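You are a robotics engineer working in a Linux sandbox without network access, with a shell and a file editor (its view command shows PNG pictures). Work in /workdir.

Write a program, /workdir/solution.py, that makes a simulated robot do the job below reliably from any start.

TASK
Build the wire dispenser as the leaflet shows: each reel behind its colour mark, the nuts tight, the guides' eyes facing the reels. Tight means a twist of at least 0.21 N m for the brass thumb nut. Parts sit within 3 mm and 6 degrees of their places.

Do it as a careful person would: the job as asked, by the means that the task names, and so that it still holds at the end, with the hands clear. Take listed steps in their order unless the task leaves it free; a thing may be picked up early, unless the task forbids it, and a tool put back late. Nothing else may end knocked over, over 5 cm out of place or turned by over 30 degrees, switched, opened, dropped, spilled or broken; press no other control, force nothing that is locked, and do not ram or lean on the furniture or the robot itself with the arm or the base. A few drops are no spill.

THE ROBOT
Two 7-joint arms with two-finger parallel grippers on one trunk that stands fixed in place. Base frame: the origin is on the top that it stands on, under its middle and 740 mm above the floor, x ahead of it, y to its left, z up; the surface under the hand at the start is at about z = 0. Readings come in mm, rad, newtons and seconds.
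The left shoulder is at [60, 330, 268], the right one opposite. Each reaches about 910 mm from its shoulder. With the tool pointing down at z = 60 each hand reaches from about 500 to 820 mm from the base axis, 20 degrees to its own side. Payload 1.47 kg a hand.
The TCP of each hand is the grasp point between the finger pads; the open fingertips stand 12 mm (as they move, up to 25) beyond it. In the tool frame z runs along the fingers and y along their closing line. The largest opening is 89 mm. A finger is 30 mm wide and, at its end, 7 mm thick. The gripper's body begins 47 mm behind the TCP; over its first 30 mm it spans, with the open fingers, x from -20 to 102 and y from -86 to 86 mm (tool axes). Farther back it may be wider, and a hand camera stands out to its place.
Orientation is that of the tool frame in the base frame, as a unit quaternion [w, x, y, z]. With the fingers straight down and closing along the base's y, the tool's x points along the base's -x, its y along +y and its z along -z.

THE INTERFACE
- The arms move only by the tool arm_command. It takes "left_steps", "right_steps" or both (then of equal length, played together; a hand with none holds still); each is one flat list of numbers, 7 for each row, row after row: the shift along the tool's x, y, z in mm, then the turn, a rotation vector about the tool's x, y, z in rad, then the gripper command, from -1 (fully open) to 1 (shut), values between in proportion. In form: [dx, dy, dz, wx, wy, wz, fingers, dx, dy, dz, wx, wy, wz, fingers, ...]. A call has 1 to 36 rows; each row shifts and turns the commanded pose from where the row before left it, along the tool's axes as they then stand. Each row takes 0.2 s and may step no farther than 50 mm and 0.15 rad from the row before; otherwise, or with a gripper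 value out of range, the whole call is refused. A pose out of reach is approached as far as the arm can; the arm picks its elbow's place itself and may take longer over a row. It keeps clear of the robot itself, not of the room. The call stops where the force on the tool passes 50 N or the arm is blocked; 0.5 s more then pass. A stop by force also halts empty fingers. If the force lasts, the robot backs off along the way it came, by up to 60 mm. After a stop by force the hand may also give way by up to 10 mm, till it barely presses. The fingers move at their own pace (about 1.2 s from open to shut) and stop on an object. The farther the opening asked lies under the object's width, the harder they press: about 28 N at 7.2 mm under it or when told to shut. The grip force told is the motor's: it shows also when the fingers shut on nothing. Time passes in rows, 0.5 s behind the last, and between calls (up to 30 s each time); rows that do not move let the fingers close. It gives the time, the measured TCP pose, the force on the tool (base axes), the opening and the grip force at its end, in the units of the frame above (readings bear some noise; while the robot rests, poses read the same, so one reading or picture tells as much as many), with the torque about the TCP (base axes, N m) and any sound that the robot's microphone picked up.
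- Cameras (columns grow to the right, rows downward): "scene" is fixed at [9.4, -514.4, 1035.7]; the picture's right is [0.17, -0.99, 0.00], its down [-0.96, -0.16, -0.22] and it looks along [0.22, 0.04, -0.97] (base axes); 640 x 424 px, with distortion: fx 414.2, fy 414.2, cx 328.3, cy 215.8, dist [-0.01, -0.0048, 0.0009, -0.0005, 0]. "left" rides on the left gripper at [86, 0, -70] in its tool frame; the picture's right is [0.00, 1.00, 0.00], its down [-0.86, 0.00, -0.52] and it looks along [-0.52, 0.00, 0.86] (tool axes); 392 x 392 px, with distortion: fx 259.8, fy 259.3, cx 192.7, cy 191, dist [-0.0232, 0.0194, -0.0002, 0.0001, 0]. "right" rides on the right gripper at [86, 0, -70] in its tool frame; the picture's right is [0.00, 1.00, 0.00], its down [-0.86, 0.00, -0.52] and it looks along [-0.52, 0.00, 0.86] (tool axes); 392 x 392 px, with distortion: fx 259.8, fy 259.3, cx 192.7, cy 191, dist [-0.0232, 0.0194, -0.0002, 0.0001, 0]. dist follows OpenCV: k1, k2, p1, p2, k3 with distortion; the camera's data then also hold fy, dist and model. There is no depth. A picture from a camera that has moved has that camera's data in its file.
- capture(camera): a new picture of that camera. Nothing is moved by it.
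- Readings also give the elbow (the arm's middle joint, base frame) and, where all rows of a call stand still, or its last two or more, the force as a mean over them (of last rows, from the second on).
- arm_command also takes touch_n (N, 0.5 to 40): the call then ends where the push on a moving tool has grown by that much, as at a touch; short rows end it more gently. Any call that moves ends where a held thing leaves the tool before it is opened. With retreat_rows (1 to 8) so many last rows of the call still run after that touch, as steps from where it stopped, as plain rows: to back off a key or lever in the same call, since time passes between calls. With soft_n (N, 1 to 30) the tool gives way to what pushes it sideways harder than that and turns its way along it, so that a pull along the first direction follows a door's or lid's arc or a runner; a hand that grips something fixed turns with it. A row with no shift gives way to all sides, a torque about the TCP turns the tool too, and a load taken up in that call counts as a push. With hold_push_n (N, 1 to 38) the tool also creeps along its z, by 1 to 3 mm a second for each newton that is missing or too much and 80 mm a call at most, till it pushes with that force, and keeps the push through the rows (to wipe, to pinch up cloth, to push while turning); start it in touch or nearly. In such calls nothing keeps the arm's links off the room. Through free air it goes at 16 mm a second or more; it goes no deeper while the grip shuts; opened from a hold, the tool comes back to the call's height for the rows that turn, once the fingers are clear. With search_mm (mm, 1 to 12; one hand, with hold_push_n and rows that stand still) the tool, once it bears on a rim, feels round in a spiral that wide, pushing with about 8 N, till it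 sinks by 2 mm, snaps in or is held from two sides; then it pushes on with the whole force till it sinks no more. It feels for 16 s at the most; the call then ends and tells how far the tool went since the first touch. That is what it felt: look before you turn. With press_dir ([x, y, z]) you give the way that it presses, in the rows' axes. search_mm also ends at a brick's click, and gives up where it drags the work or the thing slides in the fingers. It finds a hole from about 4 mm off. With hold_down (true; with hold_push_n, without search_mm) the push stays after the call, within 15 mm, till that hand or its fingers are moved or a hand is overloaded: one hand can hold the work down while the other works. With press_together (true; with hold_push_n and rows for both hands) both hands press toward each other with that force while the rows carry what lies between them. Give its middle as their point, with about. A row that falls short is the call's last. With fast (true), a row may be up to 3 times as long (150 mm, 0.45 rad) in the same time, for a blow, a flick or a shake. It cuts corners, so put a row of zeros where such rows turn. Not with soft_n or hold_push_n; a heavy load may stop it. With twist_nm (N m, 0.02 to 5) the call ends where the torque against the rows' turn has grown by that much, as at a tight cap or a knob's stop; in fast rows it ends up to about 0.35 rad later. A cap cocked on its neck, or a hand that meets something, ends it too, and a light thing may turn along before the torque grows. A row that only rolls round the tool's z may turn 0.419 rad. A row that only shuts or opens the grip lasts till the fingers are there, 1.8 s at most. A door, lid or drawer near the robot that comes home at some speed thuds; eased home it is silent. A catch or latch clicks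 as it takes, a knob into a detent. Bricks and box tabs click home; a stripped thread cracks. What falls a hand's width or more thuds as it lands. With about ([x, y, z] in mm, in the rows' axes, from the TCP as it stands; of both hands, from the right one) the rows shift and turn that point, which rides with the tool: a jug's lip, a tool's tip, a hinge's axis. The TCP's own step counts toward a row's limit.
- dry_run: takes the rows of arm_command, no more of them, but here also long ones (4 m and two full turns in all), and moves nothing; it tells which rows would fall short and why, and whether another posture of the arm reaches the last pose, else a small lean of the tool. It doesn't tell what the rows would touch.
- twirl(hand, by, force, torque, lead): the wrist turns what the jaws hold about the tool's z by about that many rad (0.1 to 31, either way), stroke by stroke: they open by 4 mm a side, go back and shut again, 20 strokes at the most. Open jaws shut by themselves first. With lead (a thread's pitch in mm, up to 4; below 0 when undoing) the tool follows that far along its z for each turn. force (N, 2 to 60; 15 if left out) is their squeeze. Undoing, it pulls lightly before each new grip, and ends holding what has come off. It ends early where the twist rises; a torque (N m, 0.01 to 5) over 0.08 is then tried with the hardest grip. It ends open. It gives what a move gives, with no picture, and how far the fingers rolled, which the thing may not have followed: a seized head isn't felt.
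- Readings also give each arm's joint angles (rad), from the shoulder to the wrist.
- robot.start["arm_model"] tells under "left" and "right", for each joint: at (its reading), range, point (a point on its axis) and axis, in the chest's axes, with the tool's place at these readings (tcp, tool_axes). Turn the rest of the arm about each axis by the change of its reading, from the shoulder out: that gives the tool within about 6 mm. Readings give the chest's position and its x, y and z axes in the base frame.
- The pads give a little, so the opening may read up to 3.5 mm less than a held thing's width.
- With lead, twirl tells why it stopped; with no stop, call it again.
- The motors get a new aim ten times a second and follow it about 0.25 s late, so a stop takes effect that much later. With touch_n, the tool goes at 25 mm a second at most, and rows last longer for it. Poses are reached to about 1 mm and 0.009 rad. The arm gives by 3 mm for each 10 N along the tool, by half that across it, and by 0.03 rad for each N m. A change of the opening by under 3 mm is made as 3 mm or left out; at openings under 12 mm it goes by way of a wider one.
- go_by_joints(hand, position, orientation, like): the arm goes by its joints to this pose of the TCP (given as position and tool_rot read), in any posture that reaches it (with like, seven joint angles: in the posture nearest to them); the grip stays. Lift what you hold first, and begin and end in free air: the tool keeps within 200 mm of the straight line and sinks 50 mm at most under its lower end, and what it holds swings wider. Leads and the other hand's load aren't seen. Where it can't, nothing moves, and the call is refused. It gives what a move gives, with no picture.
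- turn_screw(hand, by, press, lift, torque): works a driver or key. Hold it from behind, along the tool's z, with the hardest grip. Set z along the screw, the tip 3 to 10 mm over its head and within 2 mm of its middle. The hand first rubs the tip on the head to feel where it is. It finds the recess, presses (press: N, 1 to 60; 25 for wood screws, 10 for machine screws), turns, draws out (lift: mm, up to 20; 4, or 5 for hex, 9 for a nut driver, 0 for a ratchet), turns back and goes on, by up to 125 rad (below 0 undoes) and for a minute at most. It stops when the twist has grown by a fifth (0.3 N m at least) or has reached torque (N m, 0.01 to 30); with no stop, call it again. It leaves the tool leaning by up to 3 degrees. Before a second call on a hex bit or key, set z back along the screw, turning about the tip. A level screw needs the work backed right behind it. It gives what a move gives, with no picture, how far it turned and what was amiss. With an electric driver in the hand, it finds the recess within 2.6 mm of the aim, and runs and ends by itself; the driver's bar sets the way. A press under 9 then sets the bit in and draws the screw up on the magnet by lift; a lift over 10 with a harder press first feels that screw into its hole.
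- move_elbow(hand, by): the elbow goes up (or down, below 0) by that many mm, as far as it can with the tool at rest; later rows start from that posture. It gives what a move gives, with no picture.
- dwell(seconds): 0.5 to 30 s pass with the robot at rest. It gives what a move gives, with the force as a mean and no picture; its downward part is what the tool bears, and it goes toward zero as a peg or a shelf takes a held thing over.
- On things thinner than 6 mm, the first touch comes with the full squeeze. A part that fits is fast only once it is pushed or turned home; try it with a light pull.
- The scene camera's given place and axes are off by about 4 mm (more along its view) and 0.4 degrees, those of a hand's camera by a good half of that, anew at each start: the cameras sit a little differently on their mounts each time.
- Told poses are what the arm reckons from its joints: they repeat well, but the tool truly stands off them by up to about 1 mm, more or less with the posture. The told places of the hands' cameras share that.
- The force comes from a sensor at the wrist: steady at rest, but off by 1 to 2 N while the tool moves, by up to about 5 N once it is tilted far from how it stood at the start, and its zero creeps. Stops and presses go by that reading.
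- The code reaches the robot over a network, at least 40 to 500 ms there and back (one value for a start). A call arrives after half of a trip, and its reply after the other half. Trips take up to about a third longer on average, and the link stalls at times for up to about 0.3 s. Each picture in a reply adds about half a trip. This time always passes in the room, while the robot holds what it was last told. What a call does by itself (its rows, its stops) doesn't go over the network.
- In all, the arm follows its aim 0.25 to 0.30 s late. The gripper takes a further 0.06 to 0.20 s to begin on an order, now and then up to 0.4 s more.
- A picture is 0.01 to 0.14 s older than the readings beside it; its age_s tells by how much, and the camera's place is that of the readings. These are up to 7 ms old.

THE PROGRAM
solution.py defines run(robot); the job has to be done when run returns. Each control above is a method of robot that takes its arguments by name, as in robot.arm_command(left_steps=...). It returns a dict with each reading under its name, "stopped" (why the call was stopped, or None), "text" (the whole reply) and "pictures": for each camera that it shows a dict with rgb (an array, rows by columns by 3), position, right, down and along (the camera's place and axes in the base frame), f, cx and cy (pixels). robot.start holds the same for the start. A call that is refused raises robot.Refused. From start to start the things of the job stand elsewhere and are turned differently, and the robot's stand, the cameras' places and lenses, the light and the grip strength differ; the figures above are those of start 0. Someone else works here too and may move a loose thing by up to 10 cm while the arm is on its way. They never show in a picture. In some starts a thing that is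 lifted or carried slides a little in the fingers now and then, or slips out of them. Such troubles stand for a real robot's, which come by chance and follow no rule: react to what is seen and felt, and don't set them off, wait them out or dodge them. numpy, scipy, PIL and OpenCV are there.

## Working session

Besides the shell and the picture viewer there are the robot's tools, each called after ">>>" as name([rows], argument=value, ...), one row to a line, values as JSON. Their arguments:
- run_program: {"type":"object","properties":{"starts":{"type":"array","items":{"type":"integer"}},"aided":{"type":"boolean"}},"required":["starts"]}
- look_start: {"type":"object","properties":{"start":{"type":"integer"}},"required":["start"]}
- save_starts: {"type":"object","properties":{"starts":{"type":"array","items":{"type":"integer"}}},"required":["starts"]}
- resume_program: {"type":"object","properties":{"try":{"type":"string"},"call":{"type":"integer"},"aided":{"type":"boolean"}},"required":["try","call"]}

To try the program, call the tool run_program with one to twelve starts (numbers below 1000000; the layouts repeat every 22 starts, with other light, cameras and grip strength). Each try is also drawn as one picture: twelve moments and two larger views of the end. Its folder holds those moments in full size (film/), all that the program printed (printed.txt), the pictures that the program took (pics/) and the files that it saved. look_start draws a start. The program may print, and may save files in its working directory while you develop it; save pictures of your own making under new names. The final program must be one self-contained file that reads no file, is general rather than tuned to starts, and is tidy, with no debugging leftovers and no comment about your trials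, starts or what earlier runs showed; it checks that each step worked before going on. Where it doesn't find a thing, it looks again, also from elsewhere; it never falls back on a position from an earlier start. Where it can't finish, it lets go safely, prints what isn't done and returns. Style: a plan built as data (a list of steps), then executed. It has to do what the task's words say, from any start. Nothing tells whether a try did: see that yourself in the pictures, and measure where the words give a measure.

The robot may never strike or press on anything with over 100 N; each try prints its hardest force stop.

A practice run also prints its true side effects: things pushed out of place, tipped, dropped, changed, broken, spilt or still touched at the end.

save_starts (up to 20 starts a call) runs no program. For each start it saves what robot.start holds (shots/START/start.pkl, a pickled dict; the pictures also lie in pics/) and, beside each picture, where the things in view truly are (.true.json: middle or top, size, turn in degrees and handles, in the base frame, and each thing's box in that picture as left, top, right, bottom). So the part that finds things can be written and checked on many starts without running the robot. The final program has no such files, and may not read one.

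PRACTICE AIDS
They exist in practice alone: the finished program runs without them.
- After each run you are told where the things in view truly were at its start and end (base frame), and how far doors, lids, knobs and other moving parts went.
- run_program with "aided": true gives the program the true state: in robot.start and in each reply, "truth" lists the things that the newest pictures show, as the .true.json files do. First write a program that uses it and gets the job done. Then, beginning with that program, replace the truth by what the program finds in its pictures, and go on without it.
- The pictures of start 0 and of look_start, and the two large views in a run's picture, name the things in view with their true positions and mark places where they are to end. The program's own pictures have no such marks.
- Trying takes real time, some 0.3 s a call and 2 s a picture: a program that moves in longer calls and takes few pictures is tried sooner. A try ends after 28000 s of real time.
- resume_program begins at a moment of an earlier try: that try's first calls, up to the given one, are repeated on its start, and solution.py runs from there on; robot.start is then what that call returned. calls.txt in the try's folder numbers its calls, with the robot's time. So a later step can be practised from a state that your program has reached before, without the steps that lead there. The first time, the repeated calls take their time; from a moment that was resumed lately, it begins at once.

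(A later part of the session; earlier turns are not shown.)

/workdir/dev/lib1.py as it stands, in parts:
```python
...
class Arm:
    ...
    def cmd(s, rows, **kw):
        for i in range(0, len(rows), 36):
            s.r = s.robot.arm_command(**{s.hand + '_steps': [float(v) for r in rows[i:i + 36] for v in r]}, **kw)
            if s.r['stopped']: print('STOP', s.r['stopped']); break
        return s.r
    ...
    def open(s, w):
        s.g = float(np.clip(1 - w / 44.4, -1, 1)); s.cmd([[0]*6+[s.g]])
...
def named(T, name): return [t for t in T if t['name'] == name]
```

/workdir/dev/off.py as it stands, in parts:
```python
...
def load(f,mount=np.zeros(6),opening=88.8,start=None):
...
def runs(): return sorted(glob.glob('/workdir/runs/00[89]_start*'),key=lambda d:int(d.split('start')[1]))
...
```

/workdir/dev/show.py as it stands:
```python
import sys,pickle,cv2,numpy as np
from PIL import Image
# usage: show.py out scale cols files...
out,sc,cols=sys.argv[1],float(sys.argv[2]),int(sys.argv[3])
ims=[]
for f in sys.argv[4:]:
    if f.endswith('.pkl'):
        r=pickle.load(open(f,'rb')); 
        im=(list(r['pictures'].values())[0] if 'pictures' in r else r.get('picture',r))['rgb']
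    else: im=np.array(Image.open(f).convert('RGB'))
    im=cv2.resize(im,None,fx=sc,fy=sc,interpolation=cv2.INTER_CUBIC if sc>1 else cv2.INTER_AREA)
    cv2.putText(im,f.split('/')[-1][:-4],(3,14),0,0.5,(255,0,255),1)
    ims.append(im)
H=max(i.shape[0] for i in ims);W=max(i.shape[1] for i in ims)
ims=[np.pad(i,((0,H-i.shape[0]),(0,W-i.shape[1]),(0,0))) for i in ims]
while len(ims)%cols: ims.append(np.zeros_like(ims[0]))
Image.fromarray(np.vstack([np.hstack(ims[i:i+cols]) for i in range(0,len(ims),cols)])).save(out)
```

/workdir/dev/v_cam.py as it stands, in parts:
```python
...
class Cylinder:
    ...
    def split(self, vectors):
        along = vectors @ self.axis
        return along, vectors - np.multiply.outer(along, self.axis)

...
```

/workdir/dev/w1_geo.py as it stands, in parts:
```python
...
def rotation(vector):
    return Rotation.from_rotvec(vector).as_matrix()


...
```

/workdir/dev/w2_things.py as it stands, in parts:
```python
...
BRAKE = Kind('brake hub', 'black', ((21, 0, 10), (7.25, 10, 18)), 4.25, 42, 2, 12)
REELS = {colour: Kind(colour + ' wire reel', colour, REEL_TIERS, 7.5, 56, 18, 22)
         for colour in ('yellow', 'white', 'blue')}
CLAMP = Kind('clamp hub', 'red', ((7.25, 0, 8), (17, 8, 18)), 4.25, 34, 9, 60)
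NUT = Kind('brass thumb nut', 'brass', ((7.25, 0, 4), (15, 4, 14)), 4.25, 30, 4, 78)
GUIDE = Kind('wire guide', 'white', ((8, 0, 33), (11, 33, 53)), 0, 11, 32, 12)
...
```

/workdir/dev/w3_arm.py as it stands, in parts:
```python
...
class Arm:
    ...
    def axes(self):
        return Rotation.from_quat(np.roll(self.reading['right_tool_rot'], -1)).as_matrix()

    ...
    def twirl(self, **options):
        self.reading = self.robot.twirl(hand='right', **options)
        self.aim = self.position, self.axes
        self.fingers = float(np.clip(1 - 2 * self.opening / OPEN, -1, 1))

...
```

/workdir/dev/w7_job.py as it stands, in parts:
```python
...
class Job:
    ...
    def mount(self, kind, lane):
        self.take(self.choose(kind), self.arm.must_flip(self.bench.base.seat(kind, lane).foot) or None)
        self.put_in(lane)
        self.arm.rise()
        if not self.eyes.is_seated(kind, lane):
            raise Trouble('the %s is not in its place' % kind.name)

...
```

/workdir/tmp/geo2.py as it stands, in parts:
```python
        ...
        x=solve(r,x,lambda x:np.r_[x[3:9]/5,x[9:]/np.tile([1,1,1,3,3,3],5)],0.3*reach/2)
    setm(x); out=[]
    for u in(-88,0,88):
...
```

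```bash
cd /workdir; grep -h -E "^first|^felt" runs/018_start*/trace.txt | cut -c1-60 | awk '{print $1,$2,$3,$4,$5,$6}' | python3 -c "
import sys,re,collections
d=collections.defaultdict(list)
for l in sys.stdin:
    m=re.match(r'first (.*) left (\S+)',l)
    if m: d[m.group(1)].append(round(float(m.group(2)),1))
for k,v in d.items(): print(k,v)
"; grep -h -E "^twist" runs/018_start*/trace.txt | cut -c1-200 | head -30; grep -h "heard" runs/018_start*/trace.txt | cut -c1-120 | sed 's/call [0-9]*//' | sort | uniq -c
```

```text
brake hub [-0.2, 20.3, 0.7, 67.1, 0.3, 0.6, 0.1, 67.6, 46.1, 47.5, -0.1, -0.2, 47.0, 47.7, 67.9, 0.1, 0.5, 67.5, 0.8, -0.1, -0.2, 0.1, -0.1, 0.7, 0.2, -0.3, 0.4, 0.1, -0.1, 0.1]
yellow wire reel [0.0, -0.0, -0.2, -0.2, 0.0, -0.1, 0.1, 0.0, 0.3]
white wire reel [0.1, 0.0, 0.1, 0.1, 0.1, -0.1, 0.0, -0.3, -0.2]
blue wire reel [-0.1, 0.0, -0.2, -0.1, 0.2, 0.2, -0.1, -0.2]
clamp hub [-0.0, 0.2, -0.4, 0.2, 0.2, 0.0, 1.6, 0.0, -0.2, -0.2, 0.1, 0.1, 1.2, 0.0, 0.1, -0.3, -0.2, -0.2, 0.4, 0.3, 0.5, -0.1, 30.6, 7.5]
brass thumb nut [0.4, 0.6, 0.4, 0.6, 0.3, 0.1, 0.3, 0.4, 0.6, 0.5, 0.8, 0.5, 0.3, 0.5, 0.5, 4.0, 0.6, 0.4, 0.4, 0.2, 0.3, 3.7, 0.4, 0.4]
wire guide [-0.4, -0.5, -0.5, 10.8, 10.6, -0.7, -0.6, -0.3, 10.5, -0.4, 10.7, -0.4, 10.0, 10.6, -0.5, -0.4, -0.4, -0.4, -0.4, -0.2, 10.9, -0.5, -0.2, -0.4]
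twist 0.0 [-0.166, -0.796, -0.065, 3.042, -0.056, 0.894, 0.204] stopped in row 3 (right hand): the torque grew by the amount asked; the commanded pose is now the measured one [-0.07, 0.09, 0.03]
twist -3.6384591209319694 [-0.641, -0.625, 0.087, 2.957, 0.066, 0.808, 0.393] stopped in row 5 (right hand): the torque grew by the amount asked; the commanded pose is now the measured one [-0.01, 0.1
twist -9.79592197704801 [-1.176, -0.401, 0.377, 2.784, 0.211, 0.745, 0.431] stopped in row 10 (right hand): the torque grew by the amount asked; the commanded pose is now the measured one [-0.03, 0.0,
twist -0.33835332116359496 [-0.147, -0.766, -0.042, 3.03, -0.037, 0.881, 0.208] stopped in row 3 (right hand): the torque grew by the amount asked; the commanded pose is now the measured one [0.07, -0
twist -17.296039309883383 [-0.62, -0.656, 0.08, 2.971, 0.068, 0.829, 0.529] None [0.02, -0.03, -0.05]
twist -5.739501842255436 [-0.944, -0.436, 0.119, 2.829, 0.077, 0.749, 0.091] stopped in row 7 (right hand): the torque grew by the amount asked; the commanded pose is now the measured one [0.01, -0.06
twist -16.974768387806137 [-0.222, -0.74, 0.024, 3.018, 0.017, 0.866, 0.45] None [0.05, -0.06, 0.06]
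twist -13.017814665976886 [-0.501, -0.541, -0.03, 2.906, -0.021, 0.775, 0.216] stopped in row 13 (right hand): the torque grew by the amount asked; the commanded pose is now the measured one [-0.03, -
twist -12.45272261583041 [-0.476, -0.307, -0.286, 2.721, -0.131, 0.716, 0.22] stopped in row 12 (right hand): the torque grew by the amount asked; the commanded pose is now the measured one [-0.03, -0
twist -16.557463656395143 [0.108, -0.764, 0.112, 3.026, 0.098, 0.878, 0.405] stopped in row 15 (right hand): the torque grew by the amount asked; the commanded pose is now the measured one [0.08, -0.0
twist -9.358498094575992 [-0.157, -0.819, -0.063, 3.053, -0.056, 0.906, 0.168] stopped in row 10 (right hand): the torque grew by the amount asked; the commanded pose is now the measured one [-0.03, -
twist -0.1538596058067867 [-0.609, -0.661, 0.04, 2.976, 0.03, 0.831, 0.333] stopped in row 3 (right hand): the torque grew by the amount asked; the commanded pose is now the measured one [-0.06, 0.05,
twist -16.86427922706129 [-0.155, -0.784, 0.054, 3.042, 0.047, 0.883, 0.41] None [0.04, -0.05, 0.16]
twist -1.5576493695572537 [-0.429, -0.7, -0.084, 2.995, -0.068, 0.846, 0.096] stopped in row 3 (right hand): the torque grew by the amount asked; the commanded pose is now the measured one [0.03, -0.0
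twist -0.09524505401654437 [-1.002, -0.492, 0.229, 2.862, 0.157, 0.766, 0.272] stopped in row 3 (right hand): the torque grew by the amount asked; the commanded pose is now the measured one [0.1, -0.0
twist -15.357971876639525 [-0.166, -0.784, 0.007, 3.04, 0.005, 0.885, 0.389] stopped in row 15 (right hand): the torque grew by the amount asked; the commanded pose is now the measured one [0.04, -0.0
twist -9.861081011774843 [-0.55, -0.667, 0.021, 2.981, 0.012, 0.827, 0.168] stopped in row 11 (right hand): the torque grew by the amount asked; the commanded pose is now the measured one [0.01, -0.03
twist -16.934536550440725 [-0.953, -0.447, 0.148, 2.841, 0.093, 0.742, 0.51] None [0.02, -0.06, 0.19]
twist -15.974820423898223 [-0.117, -0.805, 0.021, 3.051, 0.017, 0.895, 0.394] stopped in row 15 (right hand): the torque grew by the amount asked; the commanded pose is now the measured one [0.01, 0.0
twist -1.0226134389054664 [-0.492, -0.716, 0.007, 3.004, -0.002, 0.859, 0.328] stopped in row 3 (right hand): the torque grew by the amount asked; the commanded pose is now the measured one [0.03, -0.
twist -0.15251800617966182 [-0.822, -0.504, 0.03, 2.885, 0.016, 0.757, 0.077] stopped in row 3 (right hand): the torque grew by the amount asked; the commanded pose is now the measured one [0.0, 0.0, 
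twist -14.627481328482432 [-0.089, -0.778, 0.021, 3.035, 0.017, 0.885, 0.367] stopped in row 15 (right hand): the torque grew by the amount asked; the commanded pose is now the measured one [0.08, -0.
twist -0.5829902183466373 [-0.45, -0.668, 0.005, 2.981, 0.003, 0.827, 0.091] stopped in row 3 (right hand): the torque grew by the amount asked; the commanded pose is now the measured one [0.05, 0.07,
twist -13.673199980918469 [-0.859, -0.445, 0.143, 2.838, 0.087, 0.744, 0.48] stopped in row 13 (right hand): the torque grew by the amount asked; the commanded pose is now the measured one [0.05, 0.02
      1     arm_command heard: thud | stopped in row 12 (right hand): the held thing left the tool; the commanded pose i
      1     arm_command heard: thud | stopped in row 4 (right hand): the held thing left the tool; the commanded pose is
```

```bash
cd /workdir; for k in 3 5 7; do grep -E "^twirl|^twist|twirl " runs/018_start$k/trace.txt | sed -E 's/\[[-0-9., ]{30,}\]//' | cut -c1-260; echo; done; ls runs/018_start3; cat runs/018_start3/printed.txt
```

```text
twirl 14.992 None 82.31721570739958 [-0.5  0.4 34.4] 
twirl 14.992 None 79.33465207385747 [-0.6 -0.3 32.8] 
   call 325 twirl stopped: the twist at the wrist rose to the torque asked for
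twirl 8.343 the twist at the wrist rose to the torque asked for 78 [-0.7 -0.  31. ] 
twist -16.86427922706129  None [0.04, -0.05, 0.16]
twirl 14.992 None 82.51771532405051 [-0.4 -0.  35.3] 
twirl 14.992 None 79.5351516905084 [-0.3 -0.2 32.6] 
   call 363 twirl stopped: the twist at the wrist rose to the torque asked for
twirl 7.906 the twist at the wrist rose to the torque asked for 78 [-0.   0.5 30.8] 
twist -1.5576493695572537  stopped in row 3 (right hand): the torque grew by the amount asked; the commanded pose is now the measured one [0.03, -0.03, -0.14]
twirl 14.992 None 82.51733529420741 [ 0.6  0.1 36.1] 
twirl 14.992 None 79.5347716606653 [ 0.8  0.2 33.4] 
   call 407 twirl stopped: the twist at the wrist rose to the torque asked for
twirl 7.924 the twist at the wrist rose to the torque asked for 78 [ 0.5 -0.2 31.7] 
twist -0.09524505401654437  stopped in row 3 (right hand): the torque grew by the amount asked; the commanded pose is now the measured one [0.1, -0.02, 0.08]

twirl 14.992 None 81.81631366654695 [ 0.3  0.4 35. ] 
twirl 14.992 None 78.83375003300483 [ 0.1  0.6 31.8] 
   call 300 twirl stopped: the twist at the wrist rose to the torque asked for
twirl 8.308 the twist at the wrist rose to the torque asked for 78 [-0.1  1.2 29.4] 
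twist -15.357971876639525  stopped in row 15 (right hand): the torque grew by the amount asked; the commanded pose is now the measured one [0.04, -0.04, -0.02]
twirl 14.992 None 82.61658633697915 [ 0.1 -0.5 35.8] 
twirl 14.992 None 79.63402270343704 [ 0.4  0.  32.9] 
   call 340 twirl stopped: the twist at the wrist rose to the torque asked for
twirl 8.709 the twist at the wrist rose to the torque asked for 78 [ 0.7 -0.5 30.8] 
twist -9.861081011774843  stopped in row 11 (right hand): the torque grew by the amount asked; the commanded pose is now the measured one [0.01, -0.03, -0.07]
twirl 14.992 None 82.4173710994246 [-0.1 -0.4 35.6] 
twirl 14.992 None 79.43480746588249 [ 0.6  0.1 33.9] 
   call 380 twirl stopped: the twist at the wrist rose to the torque asked for
twirl 7.54 the twist at the wrist rose to the torque asked for 78 [-0.6 -0.2 30.8] 
twist -16.934536550440725  None [0.02, -0.06, 0.19]

twirl 14.992 None 82.41983293608753 [ 0.1  0.2 35.9] 
twirl 14.992 None 79.43726930254542 [ 0.1 -0.2 32.7] 
   call 306 twirl stopped: the twist at the wrist rose to the torque asked for
twirl 7.732 the twist at the wrist rose to the torque asked for 78 [-0.1 -0.3 30.8] 
twist -15.974820423898223  stopped in row 15 (right hand): the torque grew by the amount asked; the commanded pose is now the measured one [0.01, 0.0, -0.13]
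twirl 14.992 None 82.2158762943002 [-0.2 -0.6 36.1] 
twirl 14.992 None 79.23331266075809 [ 0.1 -0.9 32.7] 
   call 352 twirl stopped: the twist at the wrist rose to the torque asked for
twirl 7.313 the twist at the wrist rose to the torque asked for 78 [ 0.1 -0.6 30.1] 
twist -1.0226134389054664  stopped in row 3 (right hand): the torque grew by the amount asked; the commanded pose is now the measured one [0.03, -0.09, -0.13]
twirl 14.992 None 82.3171090544074 [ 0.7 -0.7 35.2] 
twirl 14.992 None 79.33454542086528 [ 0.7 -0.8 31.8] 
   call 394 twirl stopped: the twist at the wrist rose to the torque asked for
twirl 8.238 the twist at the wrist rose to the torque asked for 78 [ 0.7 -0.4 31.2] 
twist -0.15251800617966182  stopped in row 3 (right hand): the torque grew by the amount asked; the commanded pose is now the measured one [0.0, 0.0, 0.03]

001_survey.pkl
002_survey.pkl
003_survey.pkl
004_pick.pkl
005_held.pkl
006_held.pkl
007_held.pkl
008_held.pkl
009_seated.pkl
010_pick.pkl
011_held.pkl
012_held.pkl
013_held.pkl
014_held.pkl
015_seated.pkl
016_pick.pkl
017_held.pkl
018_held.pkl
019_held.pkl
020_held.pkl
021_seated.pkl
022_pick.pkl
023_held.pkl
024_held.pkl
025_held.pkl
026_held.pkl
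027_seated.pkl
028_pick.pkl
029_held.pkl
030_held.pkl
031_held.pkl
032_held.pkl
033_seated.pkl
034_pick.pkl
035_held.pkl
036_held.pkl
037_held.pkl
038_held.pkl
039_seated.pkl
040_pick.pkl
041_held.pkl
042_held.pkl
043_held.pkl
044_held.pkl
045_seated.pkl
046_pick.pkl
047_held.pkl
048_held.pkl
049_held.pkl
050_held.pkl
051_seated.pkl
052_pick.pkl
053_held.pkl
054_held.pkl
055_held.pkl
056_held.pkl
057_seated.pkl
058_base.pkl
059_pick.pkl
060_held.pkl
061_held.pkl
062_held.pkl
063_held.pkl
064_seated.pkl
065_pick.pkl
066_held.pkl
067_held.pkl
068_held.pkl
069_held.pkl
070_seated.pkl
071_pick.pkl
072_held.pkl
073_held.pkl
074_held.pkl
075_held.pkl
076_seated.pkl
077_pick.pkl
078_held.pkl
079_held.pkl
080_held.pkl
081_held.pkl
082_seated.pkl
083_pick.pkl
084_held.pkl
085_held.pkl
086_held.pkl
087_held.pkl
088_seated.pkl
089_pick.pkl
090_held.pkl
091_held.pkl
092_held.pkl
093_held.pkl
094_seated.pkl
calls.txt
film
film.png
pics
printed.txt
solution.py
trace.txt
done
```

```bash
cd /workdir; cat dev/lib1.py dev/mk.sh; sed -n '315,335p' runs/018_start3/calls.txt
```

```text
import pickle
np.set_printoptions(precision=2,suppress=True,linewidth=200)
def quat_R(q): return Rotation.from_quat(np.roll(q,-1)).as_matrix()
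def R_quat(R): return [float(v) for v in np.roll(Rotation.from_matrix(R).as_quat(),1)]
def down(az, tilt=0.0):
    x = heading(az); z = np.array([0, 0, -1.0])
    return np.column_stack([x, np.cross(z, x), z]) @ rotation([0, -np.radians(tilt), 0])
class Arm:
    def __init__(s, robot, hand='right'):
        s.robot, s.hand = robot, hand
        s.r = robot.start; s.g = float(np.clip(1-s.w/44.4,-1,1)) if s.r[hand+'_grasp_force']<3 else 1.0; s.sync()
    def sync(s): s.ap, s.aR = s.p, s.R
    p = property(lambda s: np.array(s.r[s.hand + '_position'], float))
    R = property(lambda s: quat_R(s.r[s.hand + '_tool_rot']))
    q = property(lambda s: np.array(s.r[s.hand + '_joint angles']))
    w = property(lambda s: s.r[s.hand + '_grip_width'])
    F = property(lambda s: np.array(s.r[s.hand + '_contact_force']))
    def rows(s, p, R, step=40, rstep=0.14):
        w = Rotation.from_matrix(s.aR.T @ R).as_rotvec(); d = np.array(p, float) - s.ap
        n = max(1, int(np.ceil(max(np.linalg.norm(d) / step, np.linalg.norm(w) / rstep))))
        out = []; Rc = s.aR
        for i in range(n):
            out.append(list(Rc.T @ d / n) + list(w / n) + [s.g]); Rc = Rc @ rotation(w / n)
        return out
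    def cmd(s, rows, **kw):
        for i in range(0, len(rows), 36):
            s.r = s.robot.arm_command(**{s.hand + '_steps': [float(v) for r in rows[i:i + 36] for v in r]}, **kw)
            if s.r['stopped']: print('STOP', s.r['stopped']); break
        return s.r
    def move(s, p, R=None, step=40, **kw):
        R = s.aR if R is None else R
        s.cmd(s.rows(p, R, step)+[[0]*6+[s.g]], **kw)
        if s.r['stopped']: s.sync()
        else: s.ap, s.aR = np.array(p,float), R
    def z(s, z, **kw): s.move([s.ap[0], s.ap[1], z], **kw)
    def open(s, w):
        s.g = float(np.clip(1 - w / 44.4, -1, 1)); s.cmd([[0]*6+[s.g]])
    def pic(s, name):
        r = s.robot.capture(camera=s.hand)
        pickle.dump({'picture': r['pictures'][s.hand], 'reading': {k:v for k,v in s.r.items() if k!='pictures'}, 'truth': r.get('truth')}, open(name + '.pkl', 'wb'))
        s.truth = r.get('truth')
        return r
    def state(s, tag=''):
        h = s.hand
        print(tag, 't', s.r['clock'], s.p, 'd', s.p-s.ap, 'F', s.F, 'T', s.r[h + '_ft_torque'], 'w', s.w, s.r[h + '_grasp_force'], 'j7', s.q[6])
    def say(s): print('   |', ' | '.join(l for l in s.r['text'].split('\n') if not l.startswith(('left','right_','chest','clock','truth')))[:500], [k for k in s.r if not k.startswith(('left','right_','chest','clock','truth','text','stopped','pictures'))])
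def ready(robot):
    A = Arm(robot, 'right'); L = Arm(robot, 'left')
    L.move([330, 230, 380]); A.r = L.r
    if A.p[0] > 400: A.move([380, A.p[1], 340])
    R = down(-35, -15)
    A.r = robot.go_by_joints(hand='right', position=[320, -620, 300], orientation=R_quat(R), like=[-0.8, -0.4, 0, 2.2, 0, 1.0, 0]); A.sync()
    return A
def named(T, name): return [t for t in T if t['name'] == name]
#!/bin/bash
cd /workdir/dev; cat "$@" > ../solution.py; python -m py_compile ../solution.py
315 455.3 s arm_command
316 456.8 s arm_command
317 458.1 s arm_command
318 459.3 s arm_command
319 522.0 s twirl
320 523.1 s arm_command
321 576.0 s twirl
322 577.1 s arm_command
323 578.3 s arm_command
324 579.5 s arm_command
325 626.5 s twirl
326 629.3 s arm_command
327 630.4 s arm_command
328 632.0 s arm_command
329 636.2 s arm_command
330 637.8 s arm_command
331 639.1 s arm_command
332 639.4 s capture
333 641.3 s arm_command
334 641.7 s dry_run
335 645.3 s arm_command
```

```bash
cd /workdir
cat > dev/e12.py <<'E'
def run(robot):
    A = Arm(robot)
    def nut():
        T = A.r.get('truth') or []
        t = min(named(T,'brass thumb nut'), key=lambda t: np.linalg.norm(t['centre']-A.p)) if named(T,'brass thumb nut') else None
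        b = named(T,'dispenser base')
        return t and (t['yaw'], t['centre'][2], b and b[0]['yaw'])
    def rep(tag):
        r = robot.capture(camera='right'); A.r['truth']=r['truth']
        print(tag, 'az %.1f'%(np.degrees(np.arctan2(A.R[1,1],A.R[0,1]))+90), 'Tz', A.r['right_ft_torque'][2], 'w', A.w, A.r['right_grasp_force'], nut(), [l for l in A.r['text'].split('\n') if 'heard' in l])
    A.cmd([[0]*6+[A.g]]*3); rep('open')
    A.open(0); A.cmd([[0]*6+[1]]*3); rep('shut')
    for k in range(14):
        A.cmd([[0,0,0,0,0,0.04,1]]+[[0]*6+[1]]*3); rep('+')
        if abs(A.r['right_ft_torque'][2])>0.5: break
    for k in range(12):
        A.cmd([[0,0,0,0,0,-0.02,1]]+[[0]*6+[1]]*3); rep('-')
E
dev/mk.sh v_head.py v_cam.py lib1.py e12.py; cat dev/v_head.py
```

```text
import math

import cv2
import numpy as np
from scipy import ndimage
from scipy.optimize import least_squares
from scipy.spatial.transform import Rotation
```

>>> resume_program(try="018_start3", call=327, aided=true)

```text
start 3: the program ran to its end; ended at 688 s after 57 calls; force stops 0; side effects: reel nut is still touched; picture: runs/019_start3/film.png
truly, at the start (base frame, mm): dispenser base middle [219.0, -444.0, 46.0], turned -88.0 degrees; brake hub middle [353.0, -396.0, 9.0], turned -155.0 degrees; yellow wire reel middle [303.0, -242.0, 23.0], turned 177.0 degrees; clamp hub middle [173.0, -622.0, 9.0], turned -162.0 degrees; wire guide middle [368.0, -458.0, 30.0], turned -90.0 degrees; brake hub middle [339.0, -310.0, 9.0], turned 178.0 degrees; white wire reel middle [167.0, -262.0, 23.0], turned -175.0 degrees; clamp hub middle [241.0, -664.0, 9.0], turned 151.0 degrees; wire guide middle [368.0, -510.0, 30.0], turned -90.0 degrees; brake hub middle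 [299.0, -167.0, 9.0], turned 175.0 degrees; blue wire reel middle [183.0, -149.0, 23.0], turned -176.0 degrees; clamp hub middle [306.0, -642.0, 9.0], turned 168.0 degrees; wire guide middle [368.0, -562.0, 30.0], turned -90.0 degrees; brass thumb nut middle [157.0, -697.0, 7.0], turned 162.0 degrees; brass thumb nut middle [258.0, -725.0, 7.0], turned 174.0 degrees; brass thumb nut middle [424.0, -652.0, 7.0], turned 156.0 degrees
truly, at the end (base frame, mm): dispenser base middle [239.0, -438.0, 46.0], turned -98.0 degrees; yellow wire reel middle [280.0, -355.0, 45.0], turned 179.0 degrees; clamp hub middle [266.0, -442.0, 69.0], turned -167.0 degrees; wire guide middle [368.0, -458.0, 30.0], turned -90.0 degrees; brake hub middle [279.0, -355.0, 21.0], turned 179.0 degrees; white wire reel middle [266.0, -442.0, 45.0], turned 133.0 degrees; clamp hub middle [255.0, -529.0, 69.0], turned 142.0 degrees; wire guide middle [368.0, -510.0, 30.0], turned -90.0 degrees; brake hub middle [266.0, -442.0, 21.0], turned 169.0 degrees; blue wire reel middle [254.0, -529.0, 45.0], turned 130.0 degrees; clamp hub middle [279.0, -355.0, 69.0], turned 179.0 degrees; wire guide middle [368.0, -562.0, 30.0], turned -90.0 degrees; brass thumb nut middle [279.0, -355.0, 85.0], turned 168.0 degrees; brass thumb nut middle [258.0, -725.0, 7.0], turned 174.0 degrees; brass thumb nut middle [424.0, -652.0, 7.0], turned 156.0 degrees; leaflet middle [542.0, -387.0, 133.0], turned -95.0 degrees
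open az -14.9 Tz -0.01 w 42.0 0.0 (170.0, 85.0, -98.0) []
shut az -14.9 Tz 0.0 w 29.6 24.7 (170.0, 85.0, -98.0) []
+ az -17.1 Tz 0.12 w 29.6 25.1 (170.0, 85.0, -98.0) []
+ az -19.5 Tz 0.04 w 29.6 25.3 (170.0, 85.0, -98.0) []
+ az -21.7 Tz 0.01 w 29.1 25.0 (170.0, 85.0, -98.0) []
+ az -24.2 Tz 0.03 w 28.8 24.6 (170.0, 85.0, -98.0) []
+ az -26.5 Tz -0.07 w 28.8 24.5 (170.0, 85.0, -98.0) []
+ az -28.7 Tz -0.14 w 28.4 24.9 (170.0, 85.0, -98.0) []
+ az -31.0 Tz -0.03 w 28.1 24.6 (170.0, 85.0, -98.0) []
+ az -33.0 Tz 0.23 w 27.6 25.0 (170.0, 85.0, -98.0) []
+ az -35.2 Tz 0.32 w 28.1 24.7 (170.0, 85.0, -98.0) []
+ az -37.3 Tz 0.44 w 28.4 24.4 (169.0, 85.0, -98.0) []
+ az -39.8 Tz 0.11 w 28.8 24.9 (169.0, 85.0, -98.0) []
+ az -41.9 Tz 0.33 w 28.8 24.6 (168.0, 85.0, -98.0) []
+ az -44.3 Tz 0.27 w 29.1 24.4 (168.0, 85.0, -98.0) []
+ az -46.8 Tz 0.23 w 29.6 24.9 (167.0, 85.0, -98.0) []
- az -45.9 Tz -0.02 w 29.1 24.5 (167.0, 85.0, -98.0) []
- az -44.6 Tz -0.04 w 29.1 24.7 (168.0, 85.0, -98.0) []
- az -43.6 Tz 0.02 w 29.1 24.9 (168.0, 85.0, -98.0) []
- az -42.3 Tz 0.0 w 28.8 24.8 (168.0, 85.0, -98.0) []
- az -41.5 Tz -0.03 w 28.8 25.3 (168.0, 85.0, -98.0) []
- az -40.2 Tz -0.02 w 28.4 24.6 (168.0, 85.0, -98.0) []
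- az -38.9 Tz 0.04 w 28.4 25.4 (168.0, 85.0, -98.0) []
- az -37.7 Tz 0.12 w 28.1 24.5 (167.0, 85.0, -98.0) []
- az -36.4 Tz 0.24 w 28.1 24.6 (167.0, 85.0, -98.0) []
- az -35.6 Tz -0.1 w 27.6 24.6 (168.0, 85.0, -98.0) []
- az -34.6 Tz -0.09 w 27.6 25.0 (168.0, 85.0, -98.0) []
- az -33.7 Tz -0.27 w 27.6 24.9 (168.0, 85.0, -98.0) []
```

```bash
cd /workdir
python dev/show.py tmp/a.png 1.25 3 runs/018_start3/00{1,2,3}_survey.pkl runs/018_start7/00{1,2,3}_survey.pkl runs/018_start20/00{1,2,3}_survey.pkl
```

```text
(no output)
```

View /workdir/tmp/a.png

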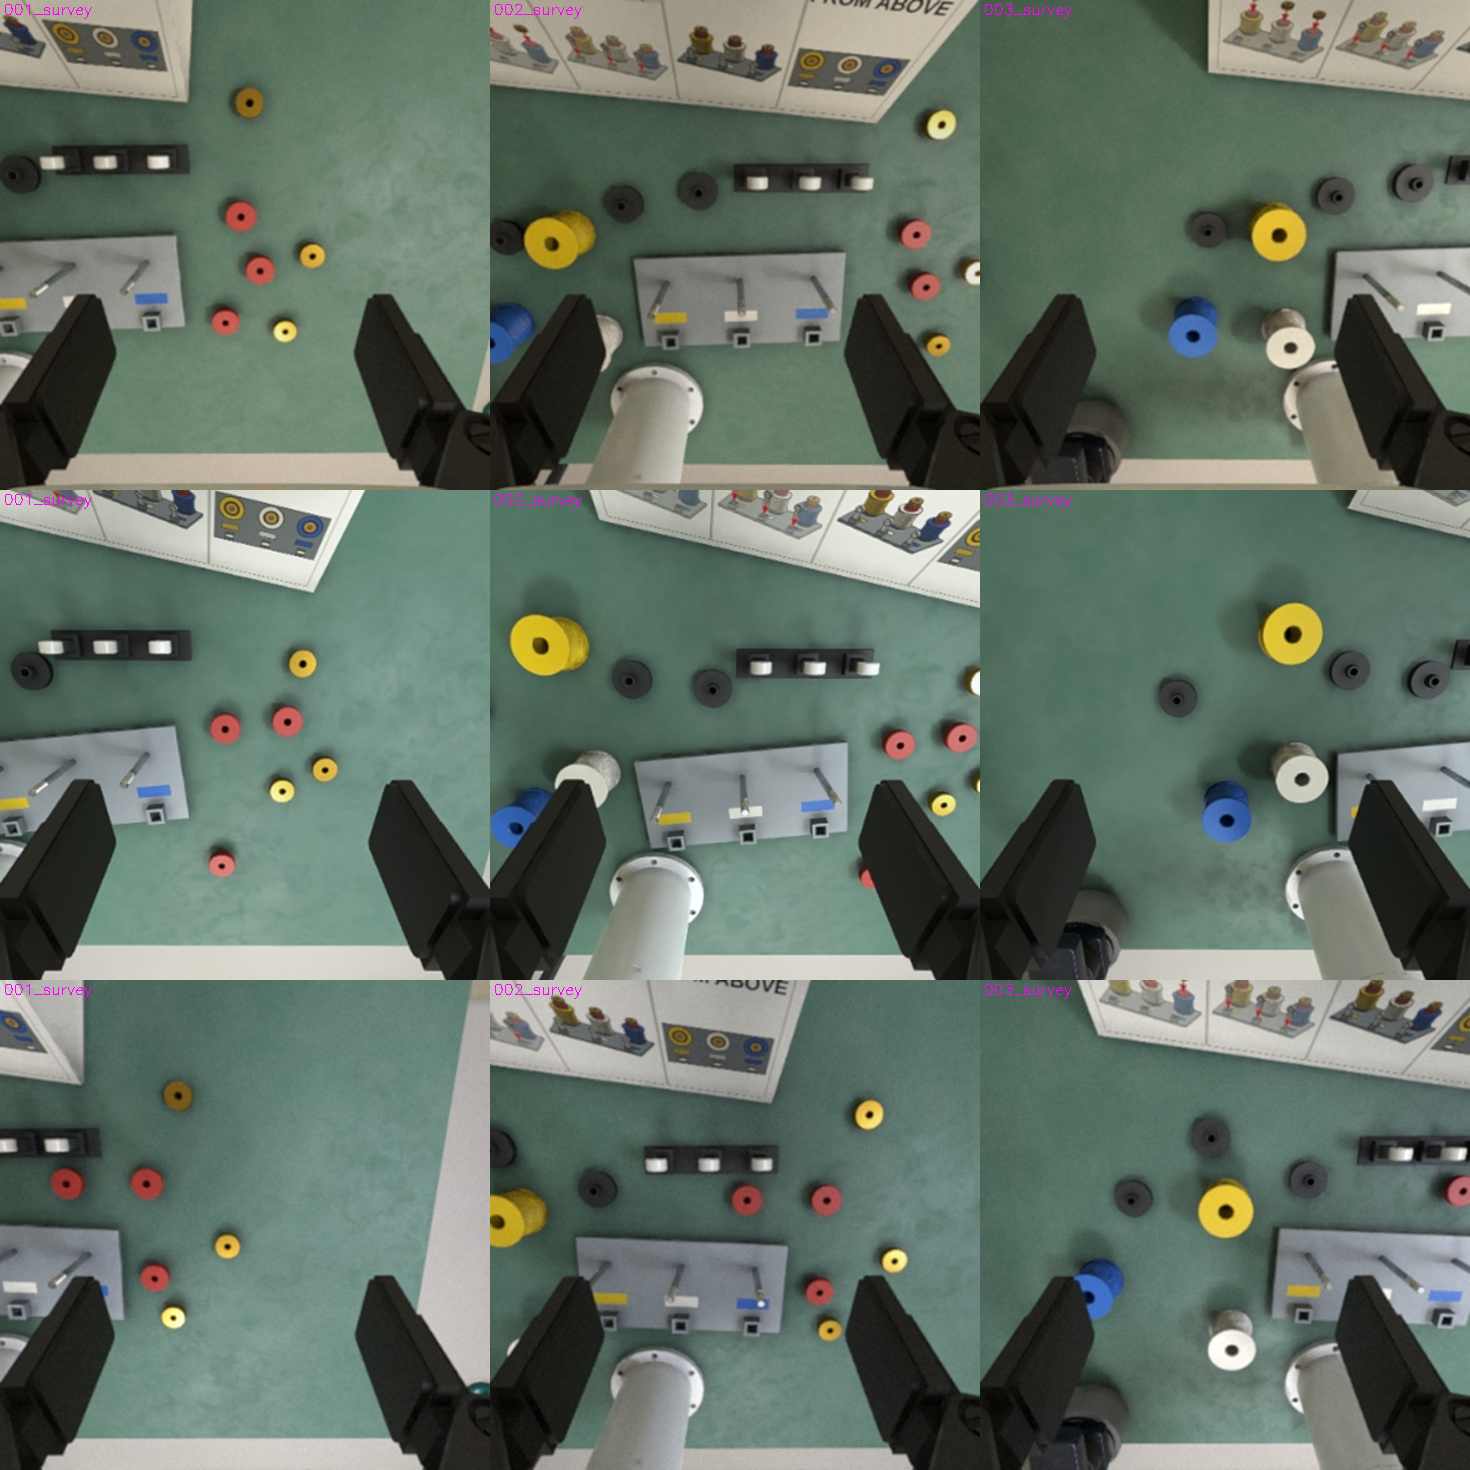

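```bash
cd /workdir; d=runs/018_start7; python dev/show.py tmp/a.png 0.9 4 $d/004* $d/005* $d/008* $d/009* $d/022* $d/023* $d/026* $d/027* $d/040* $d/041* $d/044* $d/045* $d/065* $d/066* $d/069* $d/070* $d/083* $d/084* $d/087* $d/088*
```

```text
(no output)
```

View /workdir/tmp/a.png

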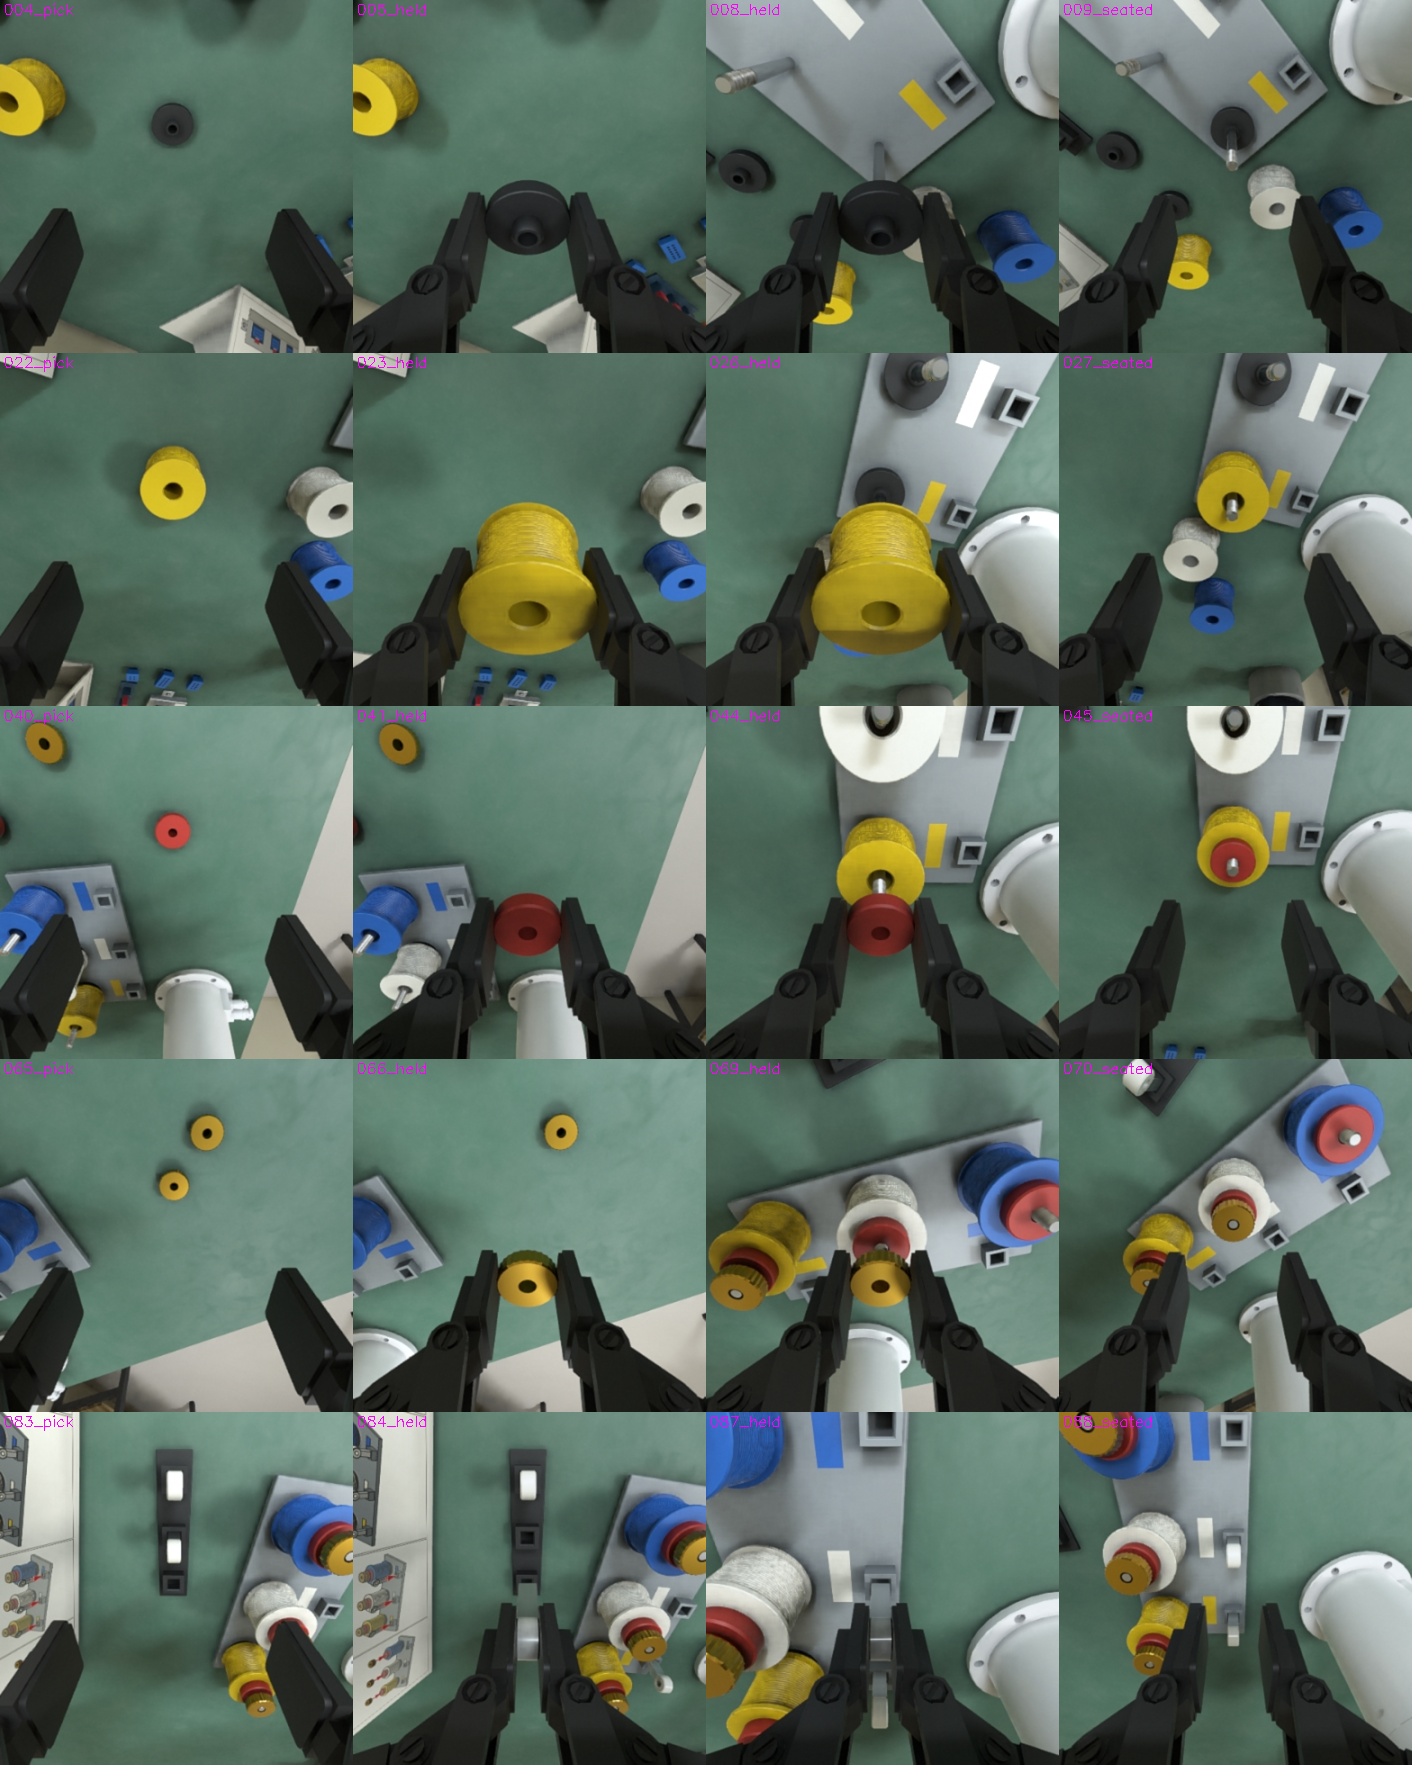

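```bash
cd /workdir; cat > dev/w4_view.py <<'E'


# ---------------------------------------------------------------- pictures

class View:
    """One picture of the hand camera, with the tool's pose and the camera's corrected place."""

    def __init__(self, picture, reading, mount):
        self.rgb = picture['rgb'].astype(np.float32)
        self.focal = np.array([picture['f'], picture.get('fy', picture['f'])], float)
        self.centre = np.array([picture['cx'], picture['cy']], float)
        self.dist = np.array(picture.get('dist', np.zeros(5)), float)
        left, _, right = np.linalg.svd(np.array([picture['right'], picture['down'], picture['along']], float))
        self.told_axes, self.told_place = left @ right, np.array(picture['position'], float)
        self.tcp = np.array(reading['right_position'], float)
        self.tool = Rotation.from_quat(np.roll(reading['right_tool_rot'], -1)).as_matrix()
        self.opening = reading['right_grip_width']
        self.set_mount(mount)

    def set_mount(self, mount):
        """mount: the camera's shift (mm) and turn (mrad) against its told place, in its own axes."""
        self.place = self.told_place + mount[:3] @ self.told_axes
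        self.axes = rotation(mount[3:] / 1000) @ self.told_axes

    def project(self, points):
        local = (np.asarray(points, float) - self.place) @ self.axes.T
        flat = np.clip(local[..., :2] / np.maximum(local[..., 2:], 1.0), -2, 2)
        x, y = flat[..., 0], flat[..., 1]
        k1, k2, p1, p2, k3 = self.dist
        r2 = x * x + y * y
        radial = 1 + r2 * (k1 + r2 * (k2 + r2 * k3))
        bent = np.stack([x * radial + 2 * p1 * x * y + p2 * (r2 + 2 * x * x),
                         y * radial + p1 * (r2 + 2 * y * y) + 2 * p2 * x * y], -1)
        return bent * self.focal + self.centre
E
cat > tmp/col.py <<'E'
import os; os.environ['MODS']='w0_head w1_geo w2_things w3_arm w4_view'
exec(open('dev/off.py').read())
KINDS = {k.name: k for k in (BRAKE, CLAMP, NUT, GUIDE, *REELS.values())}
import collections
for f in ['runs/018_start3/005_held.pkl']:
    r=pickle.load(open(f,'rb')); print({k:v for k,v in r['picture'].items() if k!='rgb'})
for d in sorted(glob.glob('runs/018_start*'))+runs():
    out=[]
    for f in sorted(glob.glob(d+'/*.pkl'))[:40:6]:
        if 'start.pkl' in f: continue
        v=load(f); hsv=cv2.cvtColor(v.rgb/255,cv2.COLOR_RGB2HSV)
        g=(hsv[...,0]>110)&(hsv[...,0]<185)&(hsv[...,1]>0.15)&(hsv[...,2]>0.2)
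        out.append(np.median(v.rgb[g],0))
    out=np.array(out); m=np.median(out,0)
    print(d[-11:],m,'r/g %.2f b/g %.2f'%(m[0]/m[1],m[2]/m[1]),out[:,1], (out[:,0]/out[:,1]).std().round(3))
E
python tmp/col.py
```

```text
{'position': array([ 316.1, -392.5,  235.7]), 'right': array([-0.97,  0.26,  0.  ]), 'down': array([0.22, 0.83, 0.51]), 'along': array([ 0.13,  0.5 , -0.86]), 'f': 259.8, 'cx': 192.7, 'cy': 191.0, 'fy': 259.3, 'dist': array([-0.02,  0.02, -0.  ,  0.  ,  0.  ]), 'model': 'radial', 'age_s': 0.022}
/018_start1 [ 84. 107.  92.] r/g 0.79 b/g 0.86 [135. 107. 101. 110.  99. 117. 107.] 0.006
018_start10 [ 92. 119. 104.] r/g 0.77 b/g 0.87 [162. 112. 121. 149. 105. 119. 117.] 0.017
/018_start2 [72. 95. 81.] r/g 0.76 b/g 0.85 [140.  84.  91. 128.  90. 103.  95.] 0.014
018_start20 [74. 98. 87.] r/g 0.76 b/g 0.89 [133.  95.  91. 110. 102.  98.  95.] 0.008
/018_start3 [ 78. 101.  82.] r/g 0.77 b/g 0.81 [127.  93.  96. 103.  90. 101. 107.] 0.014
/018_start5 [74. 93. 76.] r/g 0.80 b/g 0.82 [116.  77.  93.  94.  77.  80.  95.] 0.005
/018_start6 [71. 98. 88.] r/g 0.72 b/g 0.90 [122.  91.  86. 116.  87.  98. 108.] 0.007
/018_start7 [ 79. 107.  93.] r/g 0.74 b/g 0.87 [143.  93. 102. 107.  95. 107. 114.] 0.009
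/018_start8 [ 88. 123. 116.] r/g 0.72 b/g 0.94 [142. 103. 119. 129. 101. 123. 123.] 0.015
/018_start9 [ 90. 114. 104.] r/g 0.79 b/g 0.91 [134. 103. 109. 120. 114.] 0.015
/009_start0 [105.5 130.5 116. ] r/g 0.81 b/g 0.89 [135. 126.] 0.001
/009_start1 [ 92.5 117.  103. ] r/g 0.79 b/g 0.88 [116. 118.] 0.002
/008_start2 [ 94.5 120.5 109. ] r/g 0.78 b/g 0.90 [117. 124.] 0.01
/009_start3 [ 93.  113.5  95.5] r/g 0.82 b/g 0.84 [114. 113.] 0.005
/009_start4 [118.5 151.5 143.5] r/g 0.78 b/g 0.95 [153. 150.] 0.002
/009_start5 [ 81.  100.5  84.5] r/g 0.81 b/g 0.84 [101. 100.] 0.004
/009_start6 [ 87.  116.5 107. ] r/g 0.75 b/g 0.92 [129. 104.] 0.006
/009_start7 [ 88.5 116.5 104. ] r/g 0.76 b/g 0.89 [118. 115.] 0.003
/008_start8 [104.5 141.  136.5] r/g 0.74 b/g 0.97 [145. 137.] 0.003
/009_start9 [ 94.  118.5 109. ] r/g 0.79 b/g 0.92 [120. 117.] 0.007
009_start10 [109.5 138.  126. ] r/g 0.79 b/g 0.91 [150. 126.] 0.007
009_start13 [ 99.  123.5 110.5] r/g 0.80 b/g 0.89 [120. 127.] 0.002
009_start17 [70. 85. 71.] r/g 0.82 b/g 0.84 [96. 74.] 0.011
008_start20 [ 89.5 114.5 106.5] r/g 0.78 b/g 0.93 [109. 120.] 0.007
009_start21 [100.5 127.  114. ] r/g 0.79 b/g 0.90 [129. 125.] 0.001
```

```bash
cd /workdir; sed -e 's/^    setm(x); out=\[\]/    M[int(d.split("start")[1])]=x[3:9].copy(); print(d[-7:],x[:3]-b0,x[3:9],[x[9+6*k:15+6*k].round(1) for k in (0,)]); continue/' -e 's/^res=\[\];/M={};res=[];/' -e 's/^print(np.median.*/pickle.dump(M,open("tmp\/mounts.pkl","wb"))/' tmp/geo2.py > tmp/geo3.py; python tmp/geo3.py; grep -n "c0\|c%d\|'c'" -B3 -A6 runs/009_start0/solution.py | tail -n 30
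```

```text
_start0 [-1.3  -0.31  0.57] [ 0.52 -1.61 -0.99  1.09 -0.12 -0.06] [array([ 0.2, -0.1, -0. ,  0.6, -0.8, -0.7])]
_start1 [ 0.99 -0.62  0.12] [-0.62  0.19  3.16 -1.02 -3.39 -1.94] [array([ 0. ,  0.1, -0.1,  1.1, -0.8, -0.6])]
_start2 [-0.71 -0.87 -0.14] [ 1.25 -2.94  2.15  5.27 -1.81 -1.07] [array([ 0.1, -0. , -0.2,  0.8, -0.2, -0. ])]
_start3 [-0.64  0.58  0.22] [ 2.39  0.11 -0.17  1.06  0.43  0.41] [array([ 0.2,  0. ,  0.1, -0.7,  0. ,  0.3])]
_start4 [ 0.45 -0.28  0.17] [-0.26  0.36  1.9   0.41  2.29  1.21] [array([ 0.1, -0. ,  0.1,  0.2,  0.3,  0.7])]
_start5 [ 0.46  0.06 -0.21] [ 0.57  0.73  5.47 -2.06 -1.46 -0.84] [array([ 0.1, -0.1,  0.1, -0. ,  0.1, -0.3])]
_start6 [-1.23  0.13 -0.43] [ 2.67 -2.72  5.77  2.78 -4.08 -2.08] [array([-0.1,  0. ,  0.1, -0. , -0.4,  0.1])]
_start7 [ 1.81 -1.03 -0.38] [-0.68  1.4   6.91  2.07 -2.17 -1.15] [array([-0.1,  0.1,  0. ,  0.4,  0.3,  0.3])]
_start8 [ 0.05 -0.8  -0.51] [ 0.51 -2.71  0.59  0.87 -2.97 -1.45] [array([-0.4,  0.1, -0. , -0.1,  0.1, -0.1])]
_start9 [0.6  0.5  0.19] [ 2.04  0.36 -1.44  0.08 -2.48 -1.24] [array([-0. ,  0.1, -0.1,  0.4, -0.5, -0.5])]
start10 [-0.71 -1.13 -0.13] [ 1.04  0.35 -1.45  3.32 -2.4  -1.31] [array([ 0. , -0. , -0.1,  0.4,  0. ,  0. ])]
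start13 [-0.74 -0.44 -0.69] [-0.15 -1.64  3.24  2.18 -1.39 -0.68] [array([-0.1,  0. ,  0.3,  0.1,  0.5,  0.6])]
start17 [ 0.51 -0.11  0.21] [ 0.25 -1.41  1.6   2.32 -0.11 -0.03] [array([ 0. ,  0. , -0.1,  0.4, -0.9, -0.4])]
start20 [ 0.53 -1.13  0.47] [ 2.2   0.04  1.17 -2.43 -2.47 -1.32] [array([ 0.1, -0.1,  0.1, -0.2, -0.9, -0.2])]
start21 [ 0.53 -0.07  0.36] [-0.66 -1.49  0.92  2.76  0.13 -0.04] [array([ 0.1,  0.1, -0.1,  0.2, -0. ,  0.5])]
62-    b = [t for t in A.robot.start['truth'] if t['name'] == 'dispenser base'][0]
63-    c = np.array(b['centre'][:2])
64-    for k, (az, d, z) in enumerate([(0, 0, 150), (75, 20, 160), (-90, 20, 160), (-170, 50, 170), (0, 20, 230)]):
65:        A.move([c[0] + d, c[1], z], down(az)); A.pic('c%d' % k)
```

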